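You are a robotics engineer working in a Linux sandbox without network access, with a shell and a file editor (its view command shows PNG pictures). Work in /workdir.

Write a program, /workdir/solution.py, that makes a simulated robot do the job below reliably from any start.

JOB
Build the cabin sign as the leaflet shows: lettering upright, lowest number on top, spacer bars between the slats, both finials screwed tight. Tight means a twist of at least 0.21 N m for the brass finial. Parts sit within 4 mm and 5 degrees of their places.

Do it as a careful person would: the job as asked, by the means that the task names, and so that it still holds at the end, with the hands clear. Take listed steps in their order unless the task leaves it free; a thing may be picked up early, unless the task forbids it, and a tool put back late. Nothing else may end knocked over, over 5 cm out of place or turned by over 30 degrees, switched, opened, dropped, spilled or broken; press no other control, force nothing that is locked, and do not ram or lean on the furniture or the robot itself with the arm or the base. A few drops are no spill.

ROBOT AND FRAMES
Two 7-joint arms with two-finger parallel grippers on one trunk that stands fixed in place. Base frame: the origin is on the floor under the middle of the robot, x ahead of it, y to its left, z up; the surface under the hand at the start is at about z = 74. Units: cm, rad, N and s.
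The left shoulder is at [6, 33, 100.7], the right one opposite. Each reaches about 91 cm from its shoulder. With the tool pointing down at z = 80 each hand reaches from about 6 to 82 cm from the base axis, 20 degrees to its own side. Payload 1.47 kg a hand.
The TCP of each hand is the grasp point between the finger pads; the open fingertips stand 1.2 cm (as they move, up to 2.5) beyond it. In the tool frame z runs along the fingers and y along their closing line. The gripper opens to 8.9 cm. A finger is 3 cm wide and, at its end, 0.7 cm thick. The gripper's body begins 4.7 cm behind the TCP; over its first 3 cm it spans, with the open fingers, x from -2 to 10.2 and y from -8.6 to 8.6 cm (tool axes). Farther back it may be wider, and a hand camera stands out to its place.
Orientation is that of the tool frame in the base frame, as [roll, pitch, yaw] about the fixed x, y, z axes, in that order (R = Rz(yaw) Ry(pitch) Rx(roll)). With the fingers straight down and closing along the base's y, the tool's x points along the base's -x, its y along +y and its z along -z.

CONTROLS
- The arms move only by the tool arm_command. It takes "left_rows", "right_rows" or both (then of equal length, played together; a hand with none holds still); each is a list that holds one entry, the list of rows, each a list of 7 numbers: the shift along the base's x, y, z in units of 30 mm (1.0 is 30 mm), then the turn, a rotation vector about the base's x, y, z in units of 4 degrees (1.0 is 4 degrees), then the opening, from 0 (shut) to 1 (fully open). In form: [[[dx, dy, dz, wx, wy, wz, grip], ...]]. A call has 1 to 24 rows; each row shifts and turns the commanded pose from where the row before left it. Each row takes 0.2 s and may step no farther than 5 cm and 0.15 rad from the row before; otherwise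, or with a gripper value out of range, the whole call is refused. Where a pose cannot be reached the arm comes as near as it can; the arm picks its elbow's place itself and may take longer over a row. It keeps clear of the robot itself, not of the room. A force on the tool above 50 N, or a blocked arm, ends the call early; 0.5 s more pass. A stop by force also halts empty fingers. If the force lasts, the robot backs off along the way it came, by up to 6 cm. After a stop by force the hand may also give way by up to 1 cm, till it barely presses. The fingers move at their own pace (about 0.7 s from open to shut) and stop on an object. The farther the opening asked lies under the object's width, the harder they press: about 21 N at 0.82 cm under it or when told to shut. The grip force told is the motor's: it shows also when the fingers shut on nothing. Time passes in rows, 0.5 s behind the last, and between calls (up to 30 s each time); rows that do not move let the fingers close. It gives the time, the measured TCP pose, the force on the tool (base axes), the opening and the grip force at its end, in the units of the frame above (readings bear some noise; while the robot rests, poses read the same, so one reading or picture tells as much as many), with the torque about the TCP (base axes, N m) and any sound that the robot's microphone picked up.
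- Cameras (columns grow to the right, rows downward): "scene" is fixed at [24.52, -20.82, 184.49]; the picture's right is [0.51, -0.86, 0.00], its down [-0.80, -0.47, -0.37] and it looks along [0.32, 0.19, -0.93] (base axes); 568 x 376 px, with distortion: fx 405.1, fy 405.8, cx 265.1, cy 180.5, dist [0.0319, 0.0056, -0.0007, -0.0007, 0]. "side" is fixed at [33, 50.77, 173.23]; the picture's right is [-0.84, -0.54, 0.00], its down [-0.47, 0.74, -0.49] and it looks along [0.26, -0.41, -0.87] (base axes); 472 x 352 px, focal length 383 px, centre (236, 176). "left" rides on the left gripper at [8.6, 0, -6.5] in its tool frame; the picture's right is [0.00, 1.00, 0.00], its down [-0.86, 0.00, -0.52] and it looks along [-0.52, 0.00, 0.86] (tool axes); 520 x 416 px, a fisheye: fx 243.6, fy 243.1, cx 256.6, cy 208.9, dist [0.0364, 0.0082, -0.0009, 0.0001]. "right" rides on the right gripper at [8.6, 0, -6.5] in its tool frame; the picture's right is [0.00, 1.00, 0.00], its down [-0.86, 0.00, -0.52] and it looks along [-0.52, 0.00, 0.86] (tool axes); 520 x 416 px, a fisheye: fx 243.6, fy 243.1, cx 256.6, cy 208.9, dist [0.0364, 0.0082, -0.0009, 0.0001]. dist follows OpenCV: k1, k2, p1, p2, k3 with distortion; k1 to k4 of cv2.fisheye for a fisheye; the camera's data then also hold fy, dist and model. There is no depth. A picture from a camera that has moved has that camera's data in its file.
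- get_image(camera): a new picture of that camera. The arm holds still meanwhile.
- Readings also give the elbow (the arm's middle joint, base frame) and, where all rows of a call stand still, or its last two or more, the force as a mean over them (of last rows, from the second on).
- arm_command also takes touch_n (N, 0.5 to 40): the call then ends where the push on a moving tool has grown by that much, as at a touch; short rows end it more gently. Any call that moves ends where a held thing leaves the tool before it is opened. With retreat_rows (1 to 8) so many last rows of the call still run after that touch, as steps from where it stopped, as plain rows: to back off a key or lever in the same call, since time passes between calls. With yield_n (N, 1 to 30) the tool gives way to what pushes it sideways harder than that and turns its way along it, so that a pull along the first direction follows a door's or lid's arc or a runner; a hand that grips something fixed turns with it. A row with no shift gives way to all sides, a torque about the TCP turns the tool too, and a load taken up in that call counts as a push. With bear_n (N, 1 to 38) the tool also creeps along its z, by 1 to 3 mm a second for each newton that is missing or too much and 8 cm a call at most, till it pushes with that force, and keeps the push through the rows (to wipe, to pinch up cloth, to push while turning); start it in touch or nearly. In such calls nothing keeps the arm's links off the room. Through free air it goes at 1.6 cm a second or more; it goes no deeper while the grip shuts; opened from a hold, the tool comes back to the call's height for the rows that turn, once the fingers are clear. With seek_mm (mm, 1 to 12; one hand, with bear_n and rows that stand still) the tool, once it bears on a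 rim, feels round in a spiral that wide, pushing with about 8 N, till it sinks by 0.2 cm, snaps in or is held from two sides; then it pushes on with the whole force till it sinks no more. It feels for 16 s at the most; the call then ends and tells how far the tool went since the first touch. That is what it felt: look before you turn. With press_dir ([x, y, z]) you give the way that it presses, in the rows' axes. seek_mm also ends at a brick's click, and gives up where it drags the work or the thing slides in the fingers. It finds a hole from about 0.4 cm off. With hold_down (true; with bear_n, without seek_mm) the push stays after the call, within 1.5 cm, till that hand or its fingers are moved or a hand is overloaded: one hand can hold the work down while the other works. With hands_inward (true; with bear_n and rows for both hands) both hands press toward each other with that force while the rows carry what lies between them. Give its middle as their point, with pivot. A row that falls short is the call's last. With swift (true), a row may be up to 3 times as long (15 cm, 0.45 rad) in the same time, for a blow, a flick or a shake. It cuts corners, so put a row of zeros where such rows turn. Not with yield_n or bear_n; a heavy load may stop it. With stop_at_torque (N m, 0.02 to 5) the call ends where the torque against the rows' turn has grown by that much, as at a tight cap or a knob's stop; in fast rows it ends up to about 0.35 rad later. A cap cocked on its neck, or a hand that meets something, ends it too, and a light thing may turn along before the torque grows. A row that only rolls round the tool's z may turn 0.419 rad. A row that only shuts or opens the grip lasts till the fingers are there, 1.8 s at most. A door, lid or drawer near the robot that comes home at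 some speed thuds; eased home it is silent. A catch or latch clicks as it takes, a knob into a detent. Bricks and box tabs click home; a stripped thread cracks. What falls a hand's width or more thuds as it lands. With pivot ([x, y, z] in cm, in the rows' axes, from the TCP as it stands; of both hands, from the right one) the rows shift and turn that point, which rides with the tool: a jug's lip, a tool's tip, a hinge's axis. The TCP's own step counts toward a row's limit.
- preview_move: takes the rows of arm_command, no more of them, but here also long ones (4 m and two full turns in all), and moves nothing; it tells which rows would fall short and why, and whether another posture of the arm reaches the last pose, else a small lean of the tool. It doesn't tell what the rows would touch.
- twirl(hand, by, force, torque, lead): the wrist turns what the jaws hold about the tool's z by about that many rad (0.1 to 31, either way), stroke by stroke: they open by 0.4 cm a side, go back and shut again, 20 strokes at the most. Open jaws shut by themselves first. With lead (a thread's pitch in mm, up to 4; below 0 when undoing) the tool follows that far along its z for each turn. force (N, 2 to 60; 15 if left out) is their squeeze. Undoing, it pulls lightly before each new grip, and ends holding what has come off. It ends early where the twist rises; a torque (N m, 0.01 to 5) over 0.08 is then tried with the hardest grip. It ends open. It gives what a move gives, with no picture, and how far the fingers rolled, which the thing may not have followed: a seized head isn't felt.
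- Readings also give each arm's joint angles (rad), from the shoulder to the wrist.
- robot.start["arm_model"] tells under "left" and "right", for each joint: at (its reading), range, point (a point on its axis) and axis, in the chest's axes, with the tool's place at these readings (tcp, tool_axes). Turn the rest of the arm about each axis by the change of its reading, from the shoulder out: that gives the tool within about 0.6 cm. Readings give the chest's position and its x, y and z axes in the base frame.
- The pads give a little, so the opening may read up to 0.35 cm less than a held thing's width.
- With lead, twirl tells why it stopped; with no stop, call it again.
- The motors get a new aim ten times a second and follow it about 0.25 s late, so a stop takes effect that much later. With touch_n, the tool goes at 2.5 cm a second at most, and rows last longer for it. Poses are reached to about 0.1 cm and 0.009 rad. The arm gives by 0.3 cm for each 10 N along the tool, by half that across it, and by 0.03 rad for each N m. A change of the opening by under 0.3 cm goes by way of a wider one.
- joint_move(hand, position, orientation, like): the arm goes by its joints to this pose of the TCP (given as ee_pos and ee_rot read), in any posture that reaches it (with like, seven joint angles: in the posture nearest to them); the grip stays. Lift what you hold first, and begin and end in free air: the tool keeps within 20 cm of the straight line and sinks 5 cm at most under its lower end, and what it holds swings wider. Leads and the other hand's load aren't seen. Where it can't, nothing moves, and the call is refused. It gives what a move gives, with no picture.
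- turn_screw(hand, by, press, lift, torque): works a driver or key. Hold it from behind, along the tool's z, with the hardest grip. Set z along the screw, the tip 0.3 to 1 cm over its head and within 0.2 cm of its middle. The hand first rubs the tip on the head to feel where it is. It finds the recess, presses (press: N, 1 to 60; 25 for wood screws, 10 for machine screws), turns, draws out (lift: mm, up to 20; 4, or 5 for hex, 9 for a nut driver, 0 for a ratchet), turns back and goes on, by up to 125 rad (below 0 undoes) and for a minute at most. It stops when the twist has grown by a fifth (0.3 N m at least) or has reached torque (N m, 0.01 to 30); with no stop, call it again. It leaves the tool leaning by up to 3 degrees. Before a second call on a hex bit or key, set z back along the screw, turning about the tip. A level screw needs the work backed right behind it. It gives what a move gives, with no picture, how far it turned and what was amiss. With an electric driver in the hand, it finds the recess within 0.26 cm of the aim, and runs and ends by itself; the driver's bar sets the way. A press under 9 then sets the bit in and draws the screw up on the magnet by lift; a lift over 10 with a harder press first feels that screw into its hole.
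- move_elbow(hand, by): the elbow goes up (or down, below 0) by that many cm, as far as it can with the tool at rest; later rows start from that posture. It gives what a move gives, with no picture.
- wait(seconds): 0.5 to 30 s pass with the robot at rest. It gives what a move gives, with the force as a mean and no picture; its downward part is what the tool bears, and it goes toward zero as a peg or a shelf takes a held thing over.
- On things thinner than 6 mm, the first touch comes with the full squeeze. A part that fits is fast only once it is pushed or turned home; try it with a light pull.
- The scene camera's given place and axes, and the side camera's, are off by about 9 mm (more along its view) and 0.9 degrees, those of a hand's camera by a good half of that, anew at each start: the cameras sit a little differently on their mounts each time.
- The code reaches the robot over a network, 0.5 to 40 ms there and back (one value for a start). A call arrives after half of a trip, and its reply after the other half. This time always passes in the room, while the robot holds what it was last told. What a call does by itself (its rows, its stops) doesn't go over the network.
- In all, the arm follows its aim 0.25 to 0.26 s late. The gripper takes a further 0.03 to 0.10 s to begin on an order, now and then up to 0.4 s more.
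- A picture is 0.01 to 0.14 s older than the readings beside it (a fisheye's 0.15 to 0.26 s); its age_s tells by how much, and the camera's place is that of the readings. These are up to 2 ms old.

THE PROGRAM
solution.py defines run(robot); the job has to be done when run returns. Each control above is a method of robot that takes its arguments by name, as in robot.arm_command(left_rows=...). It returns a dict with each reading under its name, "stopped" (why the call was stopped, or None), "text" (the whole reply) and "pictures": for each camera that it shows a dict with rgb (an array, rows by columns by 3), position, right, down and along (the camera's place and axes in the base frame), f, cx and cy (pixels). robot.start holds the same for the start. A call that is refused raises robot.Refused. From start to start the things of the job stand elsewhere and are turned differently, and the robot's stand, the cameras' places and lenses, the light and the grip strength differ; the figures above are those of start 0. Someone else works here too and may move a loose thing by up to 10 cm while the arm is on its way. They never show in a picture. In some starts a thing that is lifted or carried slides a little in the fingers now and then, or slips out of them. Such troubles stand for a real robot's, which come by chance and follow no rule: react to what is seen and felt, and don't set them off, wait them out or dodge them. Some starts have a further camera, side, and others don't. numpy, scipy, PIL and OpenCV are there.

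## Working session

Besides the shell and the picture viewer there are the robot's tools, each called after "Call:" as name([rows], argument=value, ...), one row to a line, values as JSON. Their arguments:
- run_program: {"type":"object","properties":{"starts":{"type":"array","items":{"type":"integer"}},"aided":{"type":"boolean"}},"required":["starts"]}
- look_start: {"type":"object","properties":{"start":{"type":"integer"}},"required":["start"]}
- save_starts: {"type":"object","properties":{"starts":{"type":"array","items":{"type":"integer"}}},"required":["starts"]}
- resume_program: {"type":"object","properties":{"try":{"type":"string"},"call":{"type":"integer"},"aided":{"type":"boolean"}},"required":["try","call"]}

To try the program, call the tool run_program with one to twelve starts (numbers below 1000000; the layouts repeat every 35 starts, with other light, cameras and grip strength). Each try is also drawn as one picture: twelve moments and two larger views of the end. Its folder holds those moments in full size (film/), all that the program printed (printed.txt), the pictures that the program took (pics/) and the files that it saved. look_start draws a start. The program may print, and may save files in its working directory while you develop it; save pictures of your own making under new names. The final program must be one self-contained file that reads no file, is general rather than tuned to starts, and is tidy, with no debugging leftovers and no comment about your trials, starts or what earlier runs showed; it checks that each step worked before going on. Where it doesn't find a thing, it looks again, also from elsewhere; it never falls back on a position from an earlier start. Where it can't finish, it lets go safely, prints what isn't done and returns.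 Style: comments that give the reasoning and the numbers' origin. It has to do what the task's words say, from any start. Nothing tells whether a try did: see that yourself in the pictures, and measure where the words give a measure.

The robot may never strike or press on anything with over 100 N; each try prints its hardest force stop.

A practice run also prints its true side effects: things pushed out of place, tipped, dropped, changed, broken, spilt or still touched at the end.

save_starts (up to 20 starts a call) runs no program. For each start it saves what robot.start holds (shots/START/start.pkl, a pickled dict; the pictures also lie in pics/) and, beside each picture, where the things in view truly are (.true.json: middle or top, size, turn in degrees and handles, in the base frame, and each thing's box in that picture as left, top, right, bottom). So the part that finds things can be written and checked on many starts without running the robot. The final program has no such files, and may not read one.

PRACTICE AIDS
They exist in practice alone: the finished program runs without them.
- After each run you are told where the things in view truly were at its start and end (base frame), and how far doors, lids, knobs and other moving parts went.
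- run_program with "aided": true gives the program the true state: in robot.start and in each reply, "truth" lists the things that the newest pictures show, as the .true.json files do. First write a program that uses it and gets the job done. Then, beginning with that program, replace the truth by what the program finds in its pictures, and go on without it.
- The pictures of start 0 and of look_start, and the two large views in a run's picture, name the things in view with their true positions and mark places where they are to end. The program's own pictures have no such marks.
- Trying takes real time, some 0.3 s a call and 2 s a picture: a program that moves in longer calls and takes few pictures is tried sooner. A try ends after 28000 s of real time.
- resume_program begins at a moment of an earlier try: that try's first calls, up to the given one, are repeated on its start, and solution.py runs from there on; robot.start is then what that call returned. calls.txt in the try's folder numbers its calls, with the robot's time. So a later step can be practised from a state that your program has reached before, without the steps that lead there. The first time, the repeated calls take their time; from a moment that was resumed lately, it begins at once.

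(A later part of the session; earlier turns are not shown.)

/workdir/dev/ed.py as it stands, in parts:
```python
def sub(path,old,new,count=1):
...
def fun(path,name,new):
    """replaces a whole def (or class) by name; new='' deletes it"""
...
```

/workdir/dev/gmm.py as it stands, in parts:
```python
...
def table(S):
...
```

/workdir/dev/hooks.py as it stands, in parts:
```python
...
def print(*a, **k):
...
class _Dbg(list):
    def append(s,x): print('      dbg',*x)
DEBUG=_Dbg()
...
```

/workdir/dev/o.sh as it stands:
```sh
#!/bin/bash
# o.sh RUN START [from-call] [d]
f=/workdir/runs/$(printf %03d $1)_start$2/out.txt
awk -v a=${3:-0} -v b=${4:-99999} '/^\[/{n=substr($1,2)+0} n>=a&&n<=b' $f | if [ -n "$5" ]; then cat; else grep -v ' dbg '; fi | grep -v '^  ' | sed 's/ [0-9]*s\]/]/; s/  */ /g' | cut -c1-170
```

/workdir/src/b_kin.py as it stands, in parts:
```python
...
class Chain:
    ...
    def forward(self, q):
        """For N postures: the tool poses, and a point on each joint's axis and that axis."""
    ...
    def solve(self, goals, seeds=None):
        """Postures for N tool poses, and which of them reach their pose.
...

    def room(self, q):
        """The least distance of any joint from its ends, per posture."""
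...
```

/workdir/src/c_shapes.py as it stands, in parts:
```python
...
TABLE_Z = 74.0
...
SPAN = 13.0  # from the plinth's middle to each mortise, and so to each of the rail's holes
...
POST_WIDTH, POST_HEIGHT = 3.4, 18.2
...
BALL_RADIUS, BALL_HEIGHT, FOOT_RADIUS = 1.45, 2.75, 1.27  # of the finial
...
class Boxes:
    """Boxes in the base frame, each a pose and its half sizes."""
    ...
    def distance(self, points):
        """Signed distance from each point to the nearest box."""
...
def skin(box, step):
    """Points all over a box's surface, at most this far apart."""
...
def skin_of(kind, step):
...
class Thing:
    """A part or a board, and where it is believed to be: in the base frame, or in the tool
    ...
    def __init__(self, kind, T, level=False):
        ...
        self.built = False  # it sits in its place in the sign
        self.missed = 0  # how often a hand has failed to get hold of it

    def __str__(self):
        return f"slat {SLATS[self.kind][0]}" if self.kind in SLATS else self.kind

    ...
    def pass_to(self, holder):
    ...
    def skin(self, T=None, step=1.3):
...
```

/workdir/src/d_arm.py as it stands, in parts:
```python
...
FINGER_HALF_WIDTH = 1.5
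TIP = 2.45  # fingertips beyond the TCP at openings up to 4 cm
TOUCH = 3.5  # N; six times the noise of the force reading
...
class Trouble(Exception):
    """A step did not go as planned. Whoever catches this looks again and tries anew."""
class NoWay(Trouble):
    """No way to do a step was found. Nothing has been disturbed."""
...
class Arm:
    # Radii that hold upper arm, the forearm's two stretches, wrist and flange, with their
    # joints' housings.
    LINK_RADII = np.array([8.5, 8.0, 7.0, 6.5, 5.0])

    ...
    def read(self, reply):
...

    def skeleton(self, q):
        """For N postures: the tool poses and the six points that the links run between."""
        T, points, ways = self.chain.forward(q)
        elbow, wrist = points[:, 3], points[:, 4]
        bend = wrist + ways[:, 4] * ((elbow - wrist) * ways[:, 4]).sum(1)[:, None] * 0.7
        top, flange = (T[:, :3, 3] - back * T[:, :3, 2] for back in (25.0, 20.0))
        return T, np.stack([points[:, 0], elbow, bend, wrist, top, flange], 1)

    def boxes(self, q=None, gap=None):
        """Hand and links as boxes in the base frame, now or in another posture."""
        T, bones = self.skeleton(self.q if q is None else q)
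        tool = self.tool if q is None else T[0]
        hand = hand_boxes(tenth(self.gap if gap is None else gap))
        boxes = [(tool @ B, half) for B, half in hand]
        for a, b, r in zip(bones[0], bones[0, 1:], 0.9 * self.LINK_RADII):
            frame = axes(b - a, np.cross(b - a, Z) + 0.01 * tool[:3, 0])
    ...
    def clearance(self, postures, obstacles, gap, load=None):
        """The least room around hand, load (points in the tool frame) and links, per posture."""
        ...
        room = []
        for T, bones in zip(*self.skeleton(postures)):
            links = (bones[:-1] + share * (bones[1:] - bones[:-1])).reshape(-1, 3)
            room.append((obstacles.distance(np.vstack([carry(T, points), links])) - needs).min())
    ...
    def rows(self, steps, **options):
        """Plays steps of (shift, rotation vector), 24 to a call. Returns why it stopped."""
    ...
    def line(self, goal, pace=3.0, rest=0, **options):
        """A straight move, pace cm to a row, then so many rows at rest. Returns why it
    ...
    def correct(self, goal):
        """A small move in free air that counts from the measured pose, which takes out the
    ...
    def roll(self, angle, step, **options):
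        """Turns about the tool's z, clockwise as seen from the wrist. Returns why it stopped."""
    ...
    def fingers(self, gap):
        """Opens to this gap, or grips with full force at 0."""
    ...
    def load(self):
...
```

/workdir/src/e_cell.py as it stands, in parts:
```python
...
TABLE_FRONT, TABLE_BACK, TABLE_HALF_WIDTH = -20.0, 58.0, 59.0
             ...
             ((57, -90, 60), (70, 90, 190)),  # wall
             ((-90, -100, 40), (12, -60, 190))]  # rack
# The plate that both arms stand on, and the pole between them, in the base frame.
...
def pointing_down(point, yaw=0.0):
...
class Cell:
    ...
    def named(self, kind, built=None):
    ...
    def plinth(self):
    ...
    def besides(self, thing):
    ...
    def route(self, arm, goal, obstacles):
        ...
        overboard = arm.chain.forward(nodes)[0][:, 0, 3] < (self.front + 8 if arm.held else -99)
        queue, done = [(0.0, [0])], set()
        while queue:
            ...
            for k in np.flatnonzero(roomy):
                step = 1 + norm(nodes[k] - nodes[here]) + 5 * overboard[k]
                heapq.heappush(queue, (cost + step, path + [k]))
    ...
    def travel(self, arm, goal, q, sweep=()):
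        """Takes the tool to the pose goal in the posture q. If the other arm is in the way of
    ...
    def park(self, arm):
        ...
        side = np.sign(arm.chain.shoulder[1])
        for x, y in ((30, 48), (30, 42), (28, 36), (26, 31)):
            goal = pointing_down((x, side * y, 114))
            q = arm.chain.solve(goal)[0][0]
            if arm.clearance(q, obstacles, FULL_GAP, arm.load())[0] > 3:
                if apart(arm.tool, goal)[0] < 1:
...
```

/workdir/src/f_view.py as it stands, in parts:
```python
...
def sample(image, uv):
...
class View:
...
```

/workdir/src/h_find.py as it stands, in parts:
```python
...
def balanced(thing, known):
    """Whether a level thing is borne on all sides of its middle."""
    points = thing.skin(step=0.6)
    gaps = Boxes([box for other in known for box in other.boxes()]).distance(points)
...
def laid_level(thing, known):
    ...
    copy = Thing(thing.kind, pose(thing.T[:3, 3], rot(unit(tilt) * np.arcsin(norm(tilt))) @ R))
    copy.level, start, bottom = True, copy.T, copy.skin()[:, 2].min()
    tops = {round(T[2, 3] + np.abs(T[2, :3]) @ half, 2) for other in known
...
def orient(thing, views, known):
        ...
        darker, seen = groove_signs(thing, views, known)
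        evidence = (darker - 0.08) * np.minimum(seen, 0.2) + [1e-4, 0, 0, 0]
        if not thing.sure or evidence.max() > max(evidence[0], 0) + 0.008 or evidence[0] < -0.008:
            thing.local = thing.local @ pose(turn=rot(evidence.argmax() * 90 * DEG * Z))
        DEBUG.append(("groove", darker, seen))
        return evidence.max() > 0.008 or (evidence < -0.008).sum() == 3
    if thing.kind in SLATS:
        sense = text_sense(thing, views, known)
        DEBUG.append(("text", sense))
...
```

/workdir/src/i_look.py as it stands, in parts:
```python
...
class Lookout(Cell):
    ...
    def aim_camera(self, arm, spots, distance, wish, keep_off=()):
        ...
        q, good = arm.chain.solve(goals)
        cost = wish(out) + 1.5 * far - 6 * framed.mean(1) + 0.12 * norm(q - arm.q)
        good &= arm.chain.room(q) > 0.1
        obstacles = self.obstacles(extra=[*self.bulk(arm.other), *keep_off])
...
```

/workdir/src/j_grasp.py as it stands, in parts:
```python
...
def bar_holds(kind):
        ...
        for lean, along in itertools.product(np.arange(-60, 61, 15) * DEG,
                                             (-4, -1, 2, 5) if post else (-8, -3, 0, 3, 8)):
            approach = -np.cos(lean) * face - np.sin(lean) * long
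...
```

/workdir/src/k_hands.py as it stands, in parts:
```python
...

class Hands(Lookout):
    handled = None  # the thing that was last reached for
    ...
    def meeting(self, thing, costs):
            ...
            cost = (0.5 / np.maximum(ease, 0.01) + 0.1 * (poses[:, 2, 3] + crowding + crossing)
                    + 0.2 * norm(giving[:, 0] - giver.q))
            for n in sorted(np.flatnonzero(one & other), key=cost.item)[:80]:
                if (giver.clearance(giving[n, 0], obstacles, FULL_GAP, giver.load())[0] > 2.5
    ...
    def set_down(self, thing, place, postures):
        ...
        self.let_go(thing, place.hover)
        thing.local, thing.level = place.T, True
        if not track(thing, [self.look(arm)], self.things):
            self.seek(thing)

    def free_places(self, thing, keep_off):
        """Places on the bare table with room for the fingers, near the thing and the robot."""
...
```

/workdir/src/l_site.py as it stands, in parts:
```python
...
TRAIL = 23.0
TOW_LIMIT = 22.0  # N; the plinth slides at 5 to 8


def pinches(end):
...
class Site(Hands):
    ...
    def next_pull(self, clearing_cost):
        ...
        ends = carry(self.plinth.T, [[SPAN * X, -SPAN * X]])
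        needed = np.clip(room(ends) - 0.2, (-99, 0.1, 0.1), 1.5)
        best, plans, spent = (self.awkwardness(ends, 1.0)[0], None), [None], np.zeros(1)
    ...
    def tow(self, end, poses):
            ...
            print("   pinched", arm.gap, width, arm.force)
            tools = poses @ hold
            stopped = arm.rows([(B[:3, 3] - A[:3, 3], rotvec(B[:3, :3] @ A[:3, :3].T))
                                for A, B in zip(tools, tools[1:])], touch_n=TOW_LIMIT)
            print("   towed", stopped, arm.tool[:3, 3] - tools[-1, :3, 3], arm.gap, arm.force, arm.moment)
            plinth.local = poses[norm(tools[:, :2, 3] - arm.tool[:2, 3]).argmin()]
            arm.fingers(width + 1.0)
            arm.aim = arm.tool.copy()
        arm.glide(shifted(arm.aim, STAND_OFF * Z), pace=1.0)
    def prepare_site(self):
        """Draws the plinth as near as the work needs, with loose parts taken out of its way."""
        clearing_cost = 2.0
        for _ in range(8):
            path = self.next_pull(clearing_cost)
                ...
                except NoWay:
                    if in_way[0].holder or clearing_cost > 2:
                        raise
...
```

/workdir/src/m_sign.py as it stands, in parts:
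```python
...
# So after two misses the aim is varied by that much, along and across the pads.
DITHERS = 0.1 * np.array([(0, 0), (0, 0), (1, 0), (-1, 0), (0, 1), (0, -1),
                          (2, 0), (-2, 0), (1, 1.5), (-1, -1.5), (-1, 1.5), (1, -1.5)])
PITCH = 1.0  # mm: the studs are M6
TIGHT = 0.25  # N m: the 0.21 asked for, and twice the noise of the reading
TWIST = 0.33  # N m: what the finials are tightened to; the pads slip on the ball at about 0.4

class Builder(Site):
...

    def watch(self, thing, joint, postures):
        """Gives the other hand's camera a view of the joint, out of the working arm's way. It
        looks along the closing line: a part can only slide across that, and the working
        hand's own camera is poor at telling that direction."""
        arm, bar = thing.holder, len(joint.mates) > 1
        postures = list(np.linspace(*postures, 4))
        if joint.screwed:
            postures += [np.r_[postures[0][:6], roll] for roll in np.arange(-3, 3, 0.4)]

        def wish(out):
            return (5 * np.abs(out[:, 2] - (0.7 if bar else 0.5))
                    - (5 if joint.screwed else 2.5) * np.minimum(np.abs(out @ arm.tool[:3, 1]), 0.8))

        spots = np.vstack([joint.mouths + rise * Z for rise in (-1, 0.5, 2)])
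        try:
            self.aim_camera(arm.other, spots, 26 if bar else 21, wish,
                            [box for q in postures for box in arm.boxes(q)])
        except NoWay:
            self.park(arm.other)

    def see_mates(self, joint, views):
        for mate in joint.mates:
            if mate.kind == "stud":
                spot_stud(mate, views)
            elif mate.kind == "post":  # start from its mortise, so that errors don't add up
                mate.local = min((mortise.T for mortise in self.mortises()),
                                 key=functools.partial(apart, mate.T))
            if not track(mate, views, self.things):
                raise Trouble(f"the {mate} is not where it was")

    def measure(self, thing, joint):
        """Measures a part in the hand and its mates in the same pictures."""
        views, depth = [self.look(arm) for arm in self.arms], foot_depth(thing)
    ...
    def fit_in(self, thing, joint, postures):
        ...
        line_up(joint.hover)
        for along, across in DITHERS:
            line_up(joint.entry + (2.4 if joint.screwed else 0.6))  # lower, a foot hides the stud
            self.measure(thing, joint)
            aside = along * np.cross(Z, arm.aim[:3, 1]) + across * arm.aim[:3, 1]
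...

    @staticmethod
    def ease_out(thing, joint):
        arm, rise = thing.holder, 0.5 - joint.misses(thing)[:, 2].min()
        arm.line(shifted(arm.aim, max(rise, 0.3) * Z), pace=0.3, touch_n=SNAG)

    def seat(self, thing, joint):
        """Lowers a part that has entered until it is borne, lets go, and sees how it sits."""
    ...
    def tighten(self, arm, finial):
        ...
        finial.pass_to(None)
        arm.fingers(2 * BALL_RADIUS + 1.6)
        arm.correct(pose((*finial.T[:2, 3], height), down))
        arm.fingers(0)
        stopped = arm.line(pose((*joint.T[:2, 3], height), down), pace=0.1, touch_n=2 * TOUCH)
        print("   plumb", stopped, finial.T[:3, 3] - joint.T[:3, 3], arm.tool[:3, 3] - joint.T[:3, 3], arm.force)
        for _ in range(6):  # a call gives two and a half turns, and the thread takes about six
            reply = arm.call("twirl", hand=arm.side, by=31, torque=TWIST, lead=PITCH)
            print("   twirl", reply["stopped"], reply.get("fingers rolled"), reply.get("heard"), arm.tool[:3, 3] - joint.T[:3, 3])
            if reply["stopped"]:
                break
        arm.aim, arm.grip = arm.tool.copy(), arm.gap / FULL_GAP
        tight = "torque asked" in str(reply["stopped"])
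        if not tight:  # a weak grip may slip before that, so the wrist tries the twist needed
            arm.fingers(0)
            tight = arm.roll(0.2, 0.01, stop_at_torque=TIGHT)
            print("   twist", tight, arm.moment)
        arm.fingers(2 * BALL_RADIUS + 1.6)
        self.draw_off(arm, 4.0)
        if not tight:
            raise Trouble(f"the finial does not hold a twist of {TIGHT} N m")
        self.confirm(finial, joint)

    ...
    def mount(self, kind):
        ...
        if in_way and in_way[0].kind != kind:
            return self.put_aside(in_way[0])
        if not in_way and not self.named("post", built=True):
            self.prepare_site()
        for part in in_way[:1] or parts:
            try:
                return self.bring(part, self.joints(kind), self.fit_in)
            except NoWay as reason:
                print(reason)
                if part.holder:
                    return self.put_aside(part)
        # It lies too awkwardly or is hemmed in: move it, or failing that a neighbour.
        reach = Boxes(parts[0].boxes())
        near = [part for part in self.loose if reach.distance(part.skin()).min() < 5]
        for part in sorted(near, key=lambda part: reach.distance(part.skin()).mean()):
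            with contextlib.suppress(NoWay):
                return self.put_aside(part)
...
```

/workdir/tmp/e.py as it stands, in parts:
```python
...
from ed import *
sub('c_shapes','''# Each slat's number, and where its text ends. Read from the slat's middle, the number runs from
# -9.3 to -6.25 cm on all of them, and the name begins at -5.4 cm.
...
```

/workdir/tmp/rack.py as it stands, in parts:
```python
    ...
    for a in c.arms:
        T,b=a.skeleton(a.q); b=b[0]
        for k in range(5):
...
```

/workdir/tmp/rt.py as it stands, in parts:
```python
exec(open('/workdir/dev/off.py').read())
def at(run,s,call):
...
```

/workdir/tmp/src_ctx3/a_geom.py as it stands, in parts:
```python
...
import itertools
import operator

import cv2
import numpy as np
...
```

```bash
cd /workdir; for f in runs/0*/out.txt; do awk -v f=$f '/built True/{b++} /is not where it was/{print f, $1, $4, $5, "built", b+0}' $f; done | sed 's/runs\///; s/\/out.txt//' | awk '{k=$1" "$3" "$6; c[k]++} END{for(k in c) print k, "x"c[k]}' | sort | tr '\n' ';'; echo; dev/o.sh 26 62 140 200 d | grep -vE "dbg (track|->|[a-z]* \[0)" | cut -c1-140; dev/o.sh 26 62 178 178 d;  dev/o.sh 26 52 86 112 d | grep -vE "dbg (track|->)" | cut -c1-140; cd dev; python calls.py 26 54 488 497; python calls.py 26 68 630 638
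```

```text
016_start34 post 1 x10;017_start35 post 2 x9;017_start38 post 2 x1;017_start38 slat 2 x4;017_start42 post 2 x9;017_start48 plinth 0 x7;017_start48 slat 2 x1;017_start71 post 2 x1;017_start71 post 5 x2;017_start71 slat 5 x1;018_start51 rail 0 x1;019_start35 stud 11 x10;019_start42 finial 11 x1;019_start42 slat 11 x1;019_start42 stud 11 x4;022_start51 finial 1 x1;026_start118 stud 11 x2;026_start62 post 1 x1;026_start78 finial 10 x1;026_start86 rail 9 x1;
[142] dbg groove [ 0. 0. -0.01 -0.03] [0. 0. 0.75 0.06]
[148] dbg groove [-0.07 0. -0.01 -0.03] [0.4 0. 0.75 0.06]
[148] built False [ 0. -0.05 0. ] [-0.23 -0.03 90.05]
[148] the post is not seen to sit in its place
[160] review post [ 31.7 -16.07 86.73] False lost
[160] == checkpoint post
[175] dbg post [ 0.35 0.12 0.05 0. -0.04 -0.01 0.09 -0.67 0.17 -0.12 0.03 -0.01 0.03 0.42 0.34 0.45 -0.04 -0.11 0.27 0.25 0.17 0.09 -0.37 0.
 -0.06 0.07 0.36 0.03 0.46 0.26]
[175] dbg groove [ 0. 0. 0. -0.06] [0. 0. 0. 0.01]
[175] dbg groove [ 0. 0. 0. -0.06] [0. 0. 0. 0.01]
[178] the post is not where it was
[190] dbg post [ 0.35 0.09 0.14 0.01 0.1 0.05 0.08 0.08 -0.06 0.11 0.11 0.09 0.03 0.02 0. -0.01 -0.01 0.03 -0.08 -0.03 0.05 0.05 0.09 0.01 0
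[190] review post [63.4 11.33 81.04] False lost post
[178] dbg track post [-19.87 0.1 0.14]
[178] dbg -> [4.67 0.24 0.29] [2.73 0.09]
[178] the post is not where it was
[86] dbg groove [ 0.69 -0.09 0. 0. ] [0.19 1.02 0. 0. ]
[86] off [-0. 0.06 0.65] turn [0.09 0.29 0.27] hold [-0.93 0.01 1.13] mouths [37.27 6.6 ]
[87] at 0.3 [ 0.04 -0.04 0.36]
[88] entered [ 0.06 -0.07 -0.65] [-0.1 0.1 -1.7] [0.02 0. 0.03]
[91] dbg groove [ 0.59 -0.1 0. 0. ] [0.21 1.02 0. 0. ]
[91] off [-0.06 -0.05 -0.65] turn [ 0.07 -0.12 -0.09] hold [-0.93 0.01 1.1 ] mouths [37.29 6.62]
[93] seat [-1. 0.4 -0.8] [ 0.03 0.11 -0.01] [-0.04 -0.04 0.12]
[98] dbg groove [ 0.69 -0.04 0. 0. ] [0.26 1.41 0. 0. ]
[98] built True [ 0.02 -0.09 0. ] [0.03 0.08 0.06]
[98] == checkpoint post
[98] no camera can get a view
[112] review post [ 49.99 -38.08 76.13] False lost
[112] == checkpoint post
488 arm_com l [67.79, 27.98, 85.58] 8.89 [-0.2, -0.1, -0.1]  
490 get_ima l  
491 arm_com l [67.79, 27.98, 85.58] 4.7 [0.6, -0.4, -0.3]  
492 arm_com l [67.93, 27.9, 85.65] 4.7 [-0.2, 0.3, 0.1]  
493 arm_com l [67.83, 27.92, 78.68] 4.7 [-0.2, 0.5, 0.3]  
494 arm_com l [67.84, 27.93, 78.69] 0.0 [0.1, -0.2, -0.1]  
495 arm_com l [67.84, 27.93, 78.69] 4.62 [-0.5, 0.0, 1.0]  
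496 arm_com l [67.97, 27.95, 85.72] 4.62 [0.1, 0.8, 0.1]  
631 get_ima l  
632 arm_com l [47.48, 10.72, 84.84] 4.71 [1.1, -1.1, 0.6]  
633 arm_com l [47.56, 10.83, 84.81] 4.71 [-0.6, 0.0, 0.0]  
634 arm_com l [47.67, 10.86, 77.85] 4.71 [0.0, 0.1, -0.9]  
635 arm_com l [47.67, 10.86, 77.86] 0.0 [-0.7, -0.3, 0.3]  
636 arm_com l [47.67, 10.86, 77.85] 4.71 [0.1, 0.1, 1.4]  
637 arm_com l [47.6, 10.79, 84.76] 4.71 [0.3, -0.9, 0.3]  
```

```bash
cd /workdir && export OMP_NUM_THREADS=1 && for s in 62 118; do dev/o.sh 26 $s 0 150 d | grep -E "groove|checkp|review post" | cut -c1-120; done; dev/o.sh 26 62 190 300 d | grep -E "groove|checkp|review|built" | cut -c1-120; python dev/see.py x1 26:62:167,171,175,178 26:118:115,118,121:125 | tail -1
```

```text
[47] dbg groove [ 0.35 -0.02 0. 0. ] [0.28 3.53 0. 0. ]
[47] dbg groove [ 0. 0. 0.01 -0.08] [0. 0. 1.64 1.49]
[47] == checkpoint post
[65] dbg groove [ 0. -0.09 -0.1 0. ] [0. 0.95 0.4 0. ]
[69] dbg groove [ 0. -0.08 -0.09 0. ] [0. 0.95 0.4 0. ]
[74] dbg groove [ 0. -0.08 -0.09 0. ] [0. 0.95 0.39 0. ]
[81] dbg groove [ 0. -0.03 -0.02 0. ] [0. 1.23 0.86 0. ]
[87] dbg groove [ 0.57 -0.03 -0.02 0. ] [0.39 1.23 0.86 0. ]
[87] == checkpoint post
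[97] dbg groove [ 0. 0. -0.02 0.02] [0. 0. 2.24 0.07]
[111] dbg groove [ 0. 0. -0.19 -0.05] [0. 0. 0.47 0.05]
[126] dbg groove [ 0. 0. 0.03 -0.07] [0. 0. 0.49 0.22]
[130] dbg groove [ 0. 0. 0.03 -0.07] [0. 0. 0.56 0.26]
[135] dbg groove [ 0. 0. 0.01 -0.06] [0. 0. 0.69 0.26]
[142] dbg groove [ 0. 0. -0.01 -0.03] [0. 0. 0.75 0.06]
[148] dbg groove [-0.07 0. -0.01 -0.03] [0.4 0. 0.75 0.06]
[48] dbg groove [ 0. -0.32 -0.13 0. ] [0. 0.5 2.38 0. ]
[48] dbg groove [ 0. 0.18 0. -0.09] [0. 0.93 4.11 0.43]
[48] == checkpoint post
[121] dbg groove [ 0.05 0. -0.13 0. ] [0.16 1.72 0.57 0. ]
[136] dbg groove [ 0. 0. -0.04 0. ] [0. 0. 0.82 0. ]
[190] review post [63.4 11.33 81.04] False lost post
[221] dbg groove [ 0. -0.13 -0.06 -0.01] [0. 0.11 0.82 1.08]
[221] review post [ 31.57 -15.98 88.89] True lost
[221] == checkpoint post
[230] dbg groove [ 0.42 -0.03 -0.05 -0.06] [0.16 0.1 0.04 0.4 ]
[245] dbg groove [ 0. 0. -0.08 0.02] [0. 0. 0.22 0.54]
[249] dbg groove [ 0. 0. -0.11 0.01] [0. 0. 0.25 0.61]
[254] dbg groove [ 0. 0. -0.07 0.01] [0. 0. 0.18 0.75]
[261] dbg groove [ 0. 0. -0.11 -0. ] [0. 0. 0.05 0.81]
[267] dbg groove [ 0.4 0. -0.11 -0. ] [0.39 0. 0.05 0.81]
[267] built True [-0.03 -0.02 0. ] [-0.08 0.11 -0.12]
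[267] == checkpoint blue
```

View /workdir/tmp/a.png

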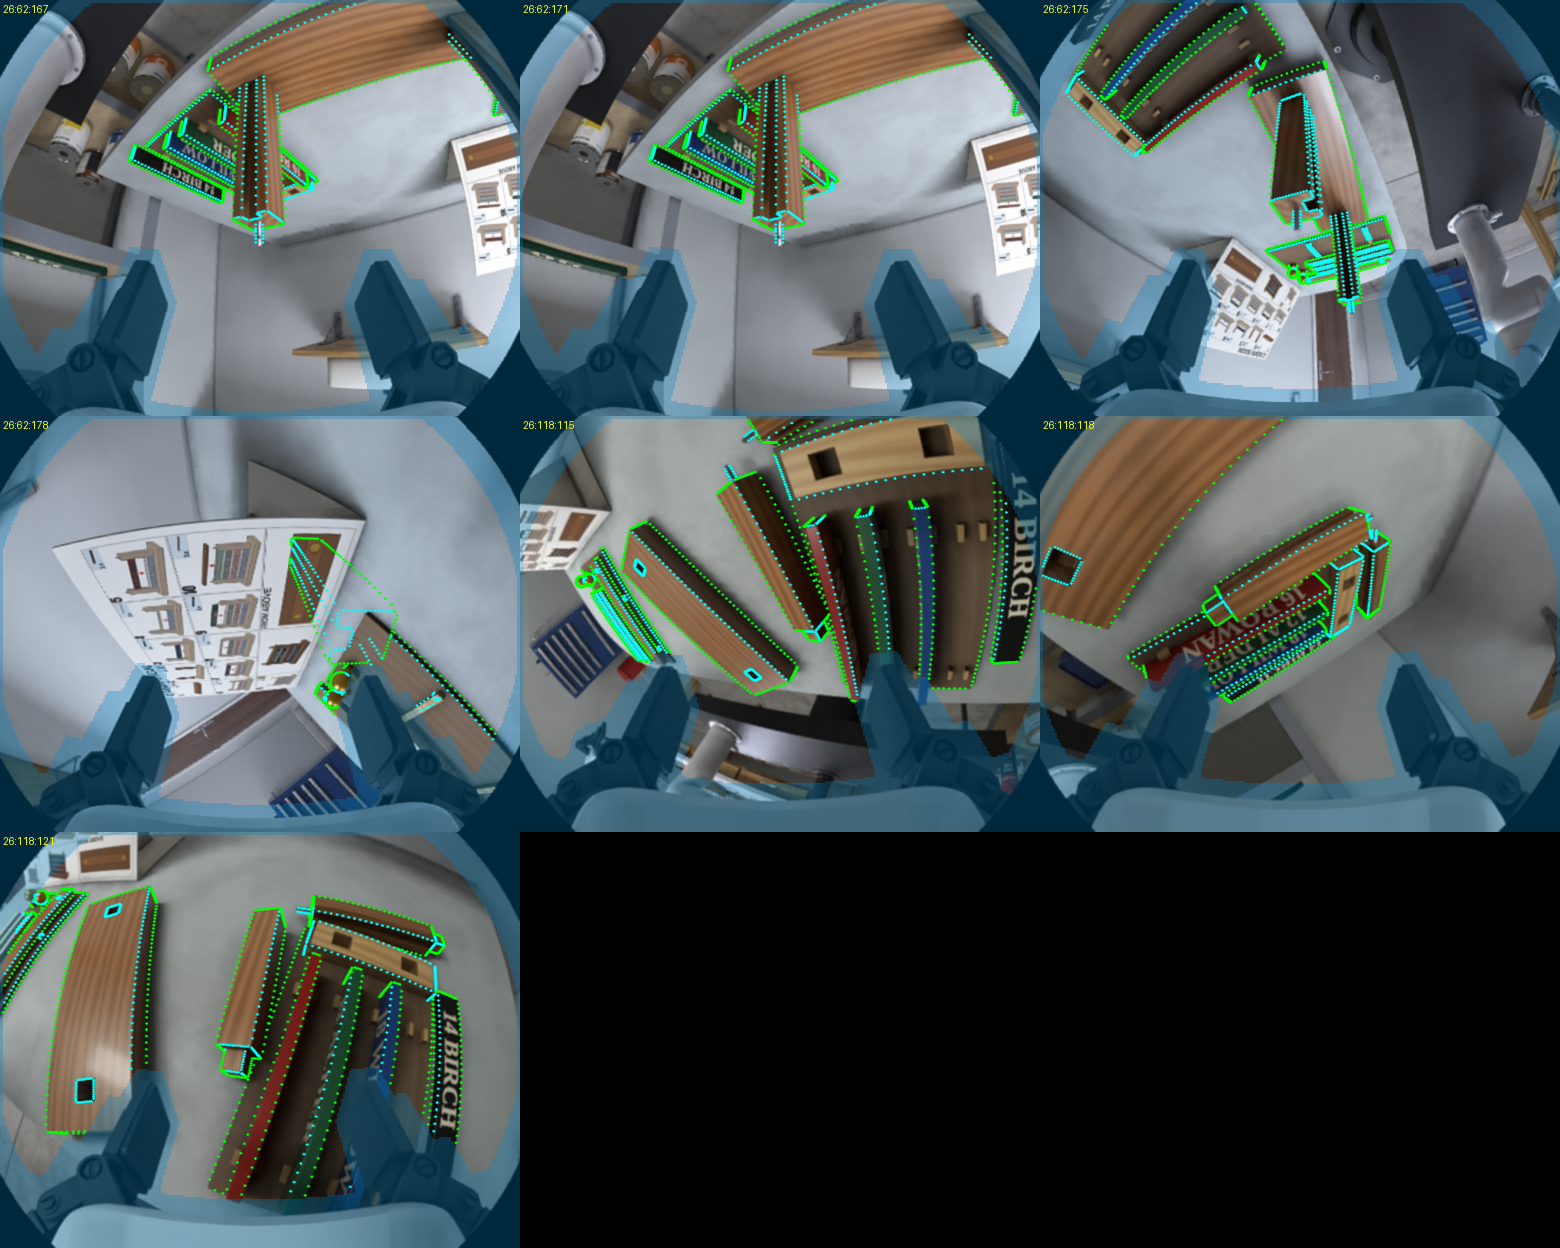

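```bash
cd /workdir && cat > tmp/e2.py <<'EOF'
import sys; sys.path.insert(0,'/workdir/dev')
from ed import *
# --- arm model with its side housings
sub('d_arm','''    # Radii that hold upper arm, the forearm's two stretches, wrist and flange, with their
    # joints' housings.
    LINK_RADII = np.array([8.5, 8.0, 7.0, 6.5, 5.0])''','''    # Radii that hold the upper arm, the forearm's two stretches, wrist and flange, and the
    # elbow's housing and the forearm's strut, which stand out sideways.
    LINK_RADII = np.array([8.5, 8.0, 7.0, 6.5, 5.0, 5.5, 4.5])''')
fun('d_arm','skeleton','''
    def skeleton(self, q):
        """For N postures: the tool poses, and both ends of each of the seven links."""
        T, points, ways = self.chain.forward(q)
        elbow, wrist = points[:, 3], points[:, 4]
        bend = wrist + ways[:, 4] * ((elbow - wrist) * ways[:, 4]).sum(1)[:, None] * 0.7
        top, flange = (T[:, :3, 3] - back * T[:, :3, 2] for back in (25.0, 20.0))
        outward = ways * np.sign(self.chain.shoulder[1])  # the arms are mirror images
        housing, strut = 7.5 * outward[:, 3], 5.5 * outward[:, 5]
        return (T, np.stack([points[:, 0], elbow, bend, wrist, top, elbow, bend + strut], 1),
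                np.stack([elbow, bend, wrist, top, flange, elbow + housing, wrist + strut], 1))
''')
sub('d_arm','T, bones = self.skeleton(self.q if q is None else q)','T, starts, ends = self.skeleton(self.q if q is None else q)')
sub('d_arm','zip(bones[0], bones[0, 1:], 0.9 * self.LINK_RADII)','zip(starts[0], ends[0], 0.9 * self.LINK_RADII)')
sub('d_arm','''        for T, bones in zip(*self.skeleton(postures)):
            links = (bones[:-1] + share * (bones[1:] - bones[:-1])).reshape(-1, 3)''','''        for T, starts, ends in zip(*self.skeleton(postures)):
            links = (starts + share * (ends - starts)).reshape(-1, 3)''')
sub('e_cell','((-90, -100, 40), (12, -60, 190))]  # rack','((-90, -100, 40), (12, -61.5, 190))]  # rack; the elbow needs all the room here')
sub('e_cell','''((30, 48), (30, 42), (28, 36), (26, 31)):''','''((30, 48), (30, 42), (28, 36), (27, 34), (26, 31)):''')
sub('e_cell','FULL_GAP, arm.load())[0] > 3:','FULL_GAP, arm.load())[0] > 2.5:')
# --- cramped postures
sub('b_kin','''    def room(self, q):''','''    @staticmethod
    def cramped(q):
        """Which postures are so tightly folded that joint_move may choose another instead."""
        return (q[..., 1] < -1.35) | (q[..., 3] > 2.8) | (q[..., 5] < 0.1)

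    def room(self, q):''')
sub('e_cell','''        queue, done = [(0.0, [0])], set()''','''        shunned = overboard | arm.chain.cramped(np.array(nodes))
        queue, done = [(0.0, [0])], set()''')
sub('e_cell','5 * overboard[k]','5 * shunned[k]')
sub('i_look','''        cost = wish(out) + 1.5 * far - 6 * framed.mean(1) + 0.12 * norm(q - arm.q)
''','''        cost = (wish(out) + 1.5 * far - 6 * framed.mean(1) + 0.12 * norm(q - arm.q)
                + 5 * arm.chain.cramped(q))
''')
sub('k_hands','''                    + 0.2 * norm(giving[:, 0] - giver.q))''','''                    + 0.2 * norm(giving[:, 0] - giver.q)
                    + 2 * (Chain.cramped(giving) | Chain.cramped(taking)).any(1))''')
# --- holds by the very end
sub('j_grasp','(-8, -3, 0, 3, 8)):','(-10.7, -8, -3, 0, 3, 8, 10.7)):')
# --- towing
sub('l_site','needed = np.clip(room(ends) - 0.2, (-99, 0.1, 0.1), 1.5)','needed = np.clip(room(ends) - 0.2, np.minimum(room(ends), (-99, 0.1, 0.1)), 1.5)')
sub('l_site','''            tools = poses @ hold
            stopped = arm.rows([(B[:3, 3] - A[:3, 3], rotvec(B[:3, :3] @ A[:3, :3].T))
                                for A, B in zip(tools, tools[1:])], touch_n=TOW_LIMIT)
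            print("   towed", stopped, arm.tool[:3, 3] - tools[-1, :3, 3], arm.gap, arm.force, arm.moment)
            plinth.local = poses[norm(tools[:, :2, 3] - arm.tool[:2, 3]).argmin()]
''','''            tools = poses @ hold
            if abs(arm.gap - width) < 0.6:
                arm.rows([(B[:3, 3] - A[:3, 3], rotvec(B[:3, :3] @ A[:3, :3].T))
                          for A, B in zip(tools, tools[1:])], touch_n=TOW_LIMIT)
            print("   towed", arm.tool[:3, 3] - tools[-1, :3, 3], arm.gap, arm.force, arm.moment)
            plinth.local = poses[norm(tools[:, :2, 3] - arm.tool[:2, 3]).argmin()]
''')
# --- twist
sub('m_sign','''        tight = "torque asked" in str(reply["stopped"])
        if not tight:  # a weak grip may slip before that, so the wrist tries the twist needed
            arm.fingers(0)
            tight = arm.roll(0.2, 0.01, stop_at_torque=TIGHT)
            print("   twist", tight, arm.moment)
        arm.fingers(2 * BALL_RADIUS + 1.6)
        self.draw_off(arm, 4.0)
        if not tight:
            raise Trouble(f"the finial does not hold a twist of {TIGHT} N m")
''','''        arm.fingers(2 * BALL_RADIUS + 1.6)
        self.draw_off(arm, 4.0)
        # A weak grip slips before the twist asked for, and the reply then tells at how much.
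        reason = str(reply["stopped"])
        slipped = re.search(r"at about ([\\d.]+) N m", reason)
        twist = float(slipped[1]) if slipped else TWIST * ("torque asked" in reason)
        if twist < TIGHT:
            raise Trouble("the finial is not tight yet")
        print(f"the finial is tightened to {twist} N m")
''')
sub('m_sign','TIGHT = 0.25  # N m: the 0.21 asked for, and twice the noise of the reading','TIGHT = 0.24  # N m: the 0.21 asked for, and the noise of the reading')
sub('m_sign','the pads slip on the ball at about 0.4','the pads slip on the ball at 0.3 to 0.4')
sub('a_geom','import operator\n','import operator\nimport re\n')
# --- watching
fun('m_sign','watch','''
    def watch(self, thing, joint, postures):
        """Gives the other hand's camera a view of the joint, out of the working arm's way. It
        looks along the closing line: a part can only slide across that, and the working
        hand's own camera is poor at telling that direction. It also faces a post's groove,
        to make sure of that, and keeps off directions that were no help, as in a glare."""
        arm, bar = thing.holder, len(joint.mates) > 1
        postures = list(np.linspace(*postures, 4))
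        if joint.screwed:
            postures += [np.r_[postures[0][:6], roll] for roll in np.arange(-3, 3, 0.4)]

        def wish(out):
            return (5 * np.abs(out[:, 2] - (0.7 if bar else 0.5))
                    - (5 if joint.screwed else 2.5) * np.minimum(np.abs(out @ arm.tool[:3, 1]), 0.8)
                    - 4 * (thing.kind == "post") * np.minimum(out @ thing.T[:3, 0], 0.5)
                    + 3 * sum(out @ tried > 0.93 for tried in thing.watched_from))

        spots = np.vstack([joint.mouths + rise * Z for rise in (-1, 0.5, 2)])
        try:
            self.aim_camera(arm.other, spots, 26 if bar else 21, wish,
                            [box for q in postures for box in arm.boxes(q)])
            thing.watched_from.append(unit((arm.other.tool @ MOUNT)[:3, 3] - spots.mean(0)))
        except NoWay:
            self.park(arm.other)
''')
fun('m_sign','see_mates','''
    def see_mates(self, joint, views):
        for mate in self.named("rail") if joint.screwed else joint.mates:
            if mate.kind == "post":  # start from its mortise, so that errors don't add up
                mate.local = min((mortise.T for mortise in self.mortises()),
                                 key=functools.partial(apart, mate.T))
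            if not track(mate, views, self.things):
                raise Trouble(f"the {mate} is not where it was")
            if joint.screwed:  # a stud is too small to be tracked on its own
                spot_stud(*joint.mates, mate, views)
                fit(joint.mates, views, self.things, (4, 2.5))
''')
fun('h_find','spot_stud','''
def spot_stud(stud, rail, views):
    """Moves a stud to where the pictures show a grey strip on the wood, near the rail's hole."""
    holes = carry(rail.T, [SPAN * X, -SPAN * X])
    holes[:, 2] = stud.T[2, 3]
    moves = np.mgrid[-0.8:0.8:21j, -0.8:0.8:21j, :1].reshape(3, -1).T
    tips, score = holes[norm(holes - stud.T[:3, 3]).argmin()] + moves, -2 * norm(moves)
    for view in views:
        side = 0.55 * unit(np.cross(Z, view.eye - stud.T[:3, 3]))
        for down, (aside, worth) in itertools.product((0.1, 0.6), ((0, 2), (side, -1), (-side, -1))):
            uv, shown = view.sees(tips + aside - down * Z)
            score += worth * sample(view.chance["steel"], uv) * (shown.mean() > 0.5)
    stud.local = pose(tips[score.argmax()])
''')
sub('c_shapes','''        self.missed = 0  # how often a hand has failed to get hold of it
''','''        self.missed = 0  # how often a hand has failed to get hold of it
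        self.watched_from = []  # the directions from which it was seen on its way into a joint
        self.grooves = np.zeros(4)  # what earlier pictures said for each face of a post
''')
sub('m_sign','''        for along, across in DITHERS:
            line_up(joint.entry + (2.4 if joint.screwed else 0.6))  # lower, a foot hides the stud
''','''        for attempt, (along, across) in enumerate(DITHERS):
            line_up(joint.entry + (2.4 if joint.screwed else 0.6))  # lower, a foot hides the stud
            if attempt % 5 == 3:
                self.watch(thing, joint, postures)
''')
sub('m_sign','''DITHERS = 0.1 * np.array([(0, 0), (0, 0), (1, 0), (-1, 0), (0, 1), (0, -1),
                          (2, 0), (-2, 0), (1, 1.5), (-1, -1.5), (-1, 1.5), (1, -1.5)])''','''DITHERS = 0.1 * np.array([(0, 0), (0, 0), (1, 0), (0, 0), (-1, 0), (0, 1), (0, -1), (2, 0),
                          (0, 0), (-2, 0), (1, 1.5), (-1, -1.5), (-1, 1.5), (1, -1.5)])''')
sub('h_find','''        evidence = (darker - 0.08) * np.minimum(seen, 0.2) + [1e-4, 0, 0, 0]
        if not thing.sure or evidence.max() > max(evidence[0], 0) + 0.008 or evidence[0] < -0.008:
            thing.local = thing.local @ pose(turn=rot(evidence.argmax() * 90 * DEG * Z))
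''','''        evidence = (darker - 0.08) * np.minimum(seen, 0.2)
        thing.grooves = np.where(seen > 0.1, evidence, thing.grooves * thing.sure)
        if not thing.sure or evidence.max() > max(evidence[0], 0) + 0.008 or evidence[0] < -0.008:
            face = (evidence + 0.1 * thing.grooves).argmax()
            thing.local = thing.local @ pose(turn=rot(face * 90 * DEG * Z))
            thing.grooves = np.roll(thing.grooves, -face)
''')
# --- a post in its mortise
fun('h_find','footing','''
def surface(thing):
    """Points all over a thing, but for the tenon of a post that stands in a mortise."""
    points = skin_of(thing.kind, 0.6)
    if thing.kind == "post" and thing.T[2, 2] > 0.95:
        points = points[points[:, 2] > -POST_HEIGHT / 2 - 0.1]
    return carry(thing.T, points)


def footing(thing, known):
    """The gap between a thing and what is nearest to it; below 0 it has sunk in."""
    points = surface(thing)
    boxes = Boxes([box for other in known for box in other.boxes()])
    return min(points[:, 2].min() - TABLE_Z, boxes.distance(points).min())
''')
sub('h_find','''its middle."""
    points = thing.skin(step=0.6)''','''its middle."""
    points = surface(thing)''')
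sub('h_find','copy.T, copy.skin()[:, 2].min()','copy.T, surface(copy)[:, 2].min()')
# --- free spots, relay, drag
fun('k_hands','free_places','''
    def free_spots(self, thing, keep_off=()):
        """Spots on the bare table with room for a thing and the fingers, those near the thing
        and the robot first: their cost, and a pose with x along the room."""
        width, length = np.sort(thing.shape.half)[1:]
        # The table's front left corner is rounded off, and the rack stands to its right.
        low, high = self.middle + (TABLE_FRONT + 4, -54, 0), self.middle + (TABLE_BACK, 42, 0)
        spots = RANDOM.uniform(low, high, (8000, 3)) + (TABLE_Z + 0.4) * Z
        ways = unit(RANDOM.normal(size=spots.shape) * [1, 1, 0])
        lines = spots[:, None] + np.linspace(-length, length, 9)[:, None] * ways[:, None]
        boxes = [box for other in self.besides(thing) for box in other.boxes()]
        room = Boxes([*boxes, self.room[-1], *keep_off]).distance(lines.reshape(-1, 3))
        room = room.reshape(-1, 9).min(1) - width
        reach = np.array([norm((spots - arm.chain.shoulder)[:, :2]) for arm in self.arms])
        good = ((lines > low) & (lines < high))[..., :2].all((1, 2)) & (room > 2) & (reach.min(0) < 76)
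        cost = (norm(spots - thing.T[:3, 3]) / 40 + np.maximum(reach - 60, 0).sum(0) / 8
                + 6 / np.clip(room, 1, 12) + np.maximum(self.front + 12 - spots[:, 0], 0) / 8)
        for earlier in thing.laid_at:  # if it has to be moved again, that spot was no good
            cost += 2 * (norm(spots - earlier) < 6)
        while good.any():
            k = np.where(good, cost, np.inf).argmin()
            good &= (norm(spots - spots[k]) > 5) | ((np.abs(ways @ ways[k]) < 0.85) & (length > 5))
            yield cost[k], pose(spots[k], axes(Z, ways[k]))

    def free_places(self, thing, keep_off=()):
        """All the ways in which a thing can rest on the eight best free spots."""
        rolls = [rot(k * 90 * DEG * X) for k in range(4)]
        stances = {"post": [roll @ rot(90 * DEG * Y) for roll in rolls], "rail": rolls[::2],
                   "finial": [np.eye(3), rot(-86 * DEG * Y)]}.get(thing.kind, rolls)
        places = []
        for cost, spot in itertools.islice(self.free_spots(thing, keep_off), 8):
            for yaw, stance in itertools.product((0, np.pi), stances):
                T = on_table(thing, spot @ pose(turn=rot(yaw * Z) @ stance))
                # A finial that cannot be stood up at once is laid with its ball towards the robot.
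                lying = (thing.kind == "finial") * (5 * (1 - T[2, 2]) + T[0, 2])
                places.append(Place(T, cost + lying))
        return places

    def relay_places(self, finial, joints):
        """A finial is too small to go from hand to hand, so it is stood where the hand that
        reaches its stud can take it."""
        costs, places = self.prospects(finial, joints), []
        for cost, spot in self.free_spots(finial):
            if len(places) < 12 and self.beginning(Thing("finial", on_table(finial, spot)), costs):
                places.append(Place(on_table(finial, spot), cost - 5))
        return places
''')
fun('k_hands','put_aside','''
    def put_aside(self, thing, keep_off=(), bound_for=()):
        relays = self.relay_places(thing, bound_for) if bound_for and thing.kind == "finial" else []
        self.bring(thing, relays + self.free_places(thing, keep_off), self.set_down)
        print(f"the {thing} has been moved to a free spot")

    def drag(self, thing):
        """Draws a level bar away from what it lies against, with the shut fingertips on its top."""
        points, obstacles = thing.skin(), self.obstacles([thing])
        walls = Boxes([(T, half) for other in self.besides(thing) for T, half in other.boxes()
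                       if T[2, 3] + np.abs(T[2, :3]) @ half > points[:, 2].min() + 0.3] + self.room[-1:])
        across = unit(np.cross(Z, thing.T[:3, :3] @ thing.shape.long_axis))
        pull = max((length * across for length in (1, -1, 1.7, -1.7, 2.5, -2.5)),
                   key=lambda pull: walls.distance(points + pull).min())
        if (not thing.level or thing.T[0, 3] + pull[0] < self.front + 3
                or walls.distance(points + pull).min() < walls.distance(points).min() + 0.3):
            raise NoWay(f"there is no room to draw the {thing} out")
        # The fingers' edge stays 0.4 cm inside the bar's.
        way, width = unit(pull), np.ptp(points @ across)
        spot = np.r_[thing.T[:2, 3], points[:, 2].max() + TIP]
        spot += max(FINGER_HALF_WIDTH + 0.4 - width / 2, 0) * way
        for arm, side in itertools.product(self.arms, (1, -1)):
            near = np.array([pose(spot + move, axes(-Z, side * way)) for move in (0, pull)])
            postures, good = self.strokes(arm, near, pose(STAND_OFF * Z) @ near)
            if good.all() and arm.clearance(postures.reshape(-1, 7), obstacles, 0).min() > 0.1:
                self.handled = thing
                arm.fingers(0)
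                self.travel(arm, shifted(near[0], STAND_OFF * Z), postures[0, 1], postures[:, 0])
                arm.line(shifted(near[0], -0.3 * Z), pace=0.3, touch_n=TOUCH)
                if apart(arm.tool, near[0])[0] < 0.4:
                    arm.line(arm.aim, rest=3, bear_n=5)
                    arm.line(shifted(arm.aim, pull), pace=0.25, bear_n=5)
                print("   dragged", arm.tool[:3, 3] - near[1, :3, 3], arm.force)
                arm.correct(shifted(arm.tool, STAND_OFF * Z))
                thing.local, thing.sure = shifted(thing.T, pull), False
                return print(f"the {thing} has been drawn out")
        raise NoWay(f"no hand can draw the {thing} out")
''')
sub('k_hands','''class Hands(Lookout):''','''def on_table(thing, T):
    """The pose T, lowered until the thing rests on the table."""
    return shifted(T, (TABLE_Z - thing.skin(T)[:, 2].min()) * Z)


class Hands(Lookout):''')
sub('k_hands','''        thing.local, thing.level = place.T, True
''','''        thing.local, thing.level = place.T, True
        thing.laid_at.append(place.T[:3, 3])
''')
sub('c_shapes','''        self.watched_from = []''','''        self.laid_at = []  # where it has been set down on the table
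        self.watched_from = []''')
sub('m_sign','''        if not in_way and not self.named("post", built=True):
            self.prepare_site()
        for part in in_way[:1] or parts:
            try:
                return self.bring(part, self.joints(kind), self.fit_in)
            except NoWay as reason:
                print(reason)
                if part.holder:
                    return self.put_aside(part)
''','''        if not self.named("post", built=True):  # only an empty plinth can be towed
            if not in_way:
                self.prepare_site()
            elif in_way[0].holder and self.next_pull(CLEARING_COST) is not None:
                return self.put_aside(in_way[0])
        joints = self.joints(kind)
        for part in in_way[:1] or parts:
            try:
                return self.bring(part, joints, self.fit_in)
            except NoWay as reason:
                print(reason)
                if part.holder:
                    return self.put_aside(part, bound_for=joints)
''')
sub('m_sign','''                return self.put_aside(part)
            if part.holder:
                break
        parts[0].sure = False
        raise Trouble(f"no hand can get at the {parts[0]}")
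''','''                return self.put_aside(part, bound_for=joints * (part.kind == kind))
            if part.holder:
                raise Trouble(f"the {part} cannot be set down")
        self.handled, parts[0].sure = parts[0], False
        self.drag(parts[0])
''')
sub('l_site','''        clearing_cost = 2.0
''','''        clearing_cost = CLEARING_COST
''')
sub('l_site','clearing_cost > 2:','clearing_cost > CLEARING_COST:')
sub('l_site','''TOW_LIMIT = 22.0  # N; the plinth slides at 5 to 8
''','''TOW_LIMIT = 22.0  # N; the plinth slides at 5 to 8
CLEARING_COST = 2.0  # handlings that it takes to get a loose part out of the plinth's way
''')
EOF
python tmp/e2.py && export OMP_NUM_THREADS=1 && cat > tmp/t1.py <<'EOF'
exec(open('/workdir/tmp/rt.py').read().split("if __name__")[0])
T0=time.time()
c=at(26,68,262)
for n in (261,262,317,318,547):
    c=at(26,68,n); a=c.right; print(n,a.clearance(a.q,c.obstacles(),8.9))
for x,y in ((30, 42), (28, 36), (27, 34), (26, 31)):
    q=a.chain.solve(pointing_down((x,-y,114)))[0][0]; print((x,y),q,a.clearance(q,c.obstacles(),8.9))
c=at(26,75,125); print(c.next_pull(2.0)[[0,-1],:,:2].round(1).tolist(),DEBUG[-3:])
c=at(26,78,595); c=at(26,78,612); f=c.named('finial',built=False)[0]; f.holder and f.pass_to(None); t=time.time()
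print(f.T[:3,3],[ (p.T[:2,3].round().tolist(),round(p.cost,1)) for p in c.relay_places(f,c.joints('finial'))],time.time()-t)
c=at(26,58,311); b=c.named('black')[0]; t=time.time(); costs=c.prospects(b,c.joints('black')); p=c.beginning(b,costs); print(p and (p[0].side,p[1][:3,3],p[1][:3,2],p[2:4]),time.time()-t)
EOF
python tmp/t1.py
```

```text
261 [1.46]
262 [-0.23]
317 [-0.01]
318 [-0.48]
547 [0.43]
(30, 42) [-0.36 -0.7   0.    2.14  0.    1.7  -0.36] [-2.53]
(28, 36) [-0.14 -0.81  0.    2.19  0.    1.76 -0.14] [3.47]
(27, 34) [-0.05 -0.85  0.    2.21  0.    1.78 -0.05] [3.63]
(26, 31) [ 0.1  -0.88  0.    2.22  0.    1.8   0.1 ] [0.87]
[[[80.5, 8.6], [56.8, -2.1]], [[65.8, 17.1], [54.6, -6.3]]] [('pull', np.float64(3.6), np.float64(3.6), array([65.06, 12.78]), array([50.86, -9.  ])), ('pull', np.float64(2.6), np.float64(2.6), array([51.71, -5.55]), array([65.75, 16.33])), ('pull', np.float64(3.4), np.float64(2.6), array([63.53, 16.3 ]), array([53.35, -7.62]))]
[58.97  8.45 76.75] [([47.0, -13.0], np.float64(-2.5)), ([50.0, -17.0], np.float64(-2.2)), ([45.0, -18.0], np.float64(-2.2)), ([64.0, 7.0], np.float64(-2.2)), ([54.0, -21.0], np.float64(-1.6)), ([46.0, -7.0], np.float64(-1.3)), ([48.0, -22.0], np.float64(-1.3)), ([59.0, -23.0], np.float64(-0.2)), ([68.0, -24.0], np.float64(0.9)), ([73.0, -20.0], np.float64(1.4)), ([53.0, -54.0], np.float64(2.5)), ([52.0, -59.0], np.float64(2.6))] 3.269212245941162
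('left', array([-8.61,  2.4 ,  0.  ]), array([ 0.26, -0.97, -0.  ]), (np.float64(3.6), np.float64(5.4))) 1.2478759288787842
```

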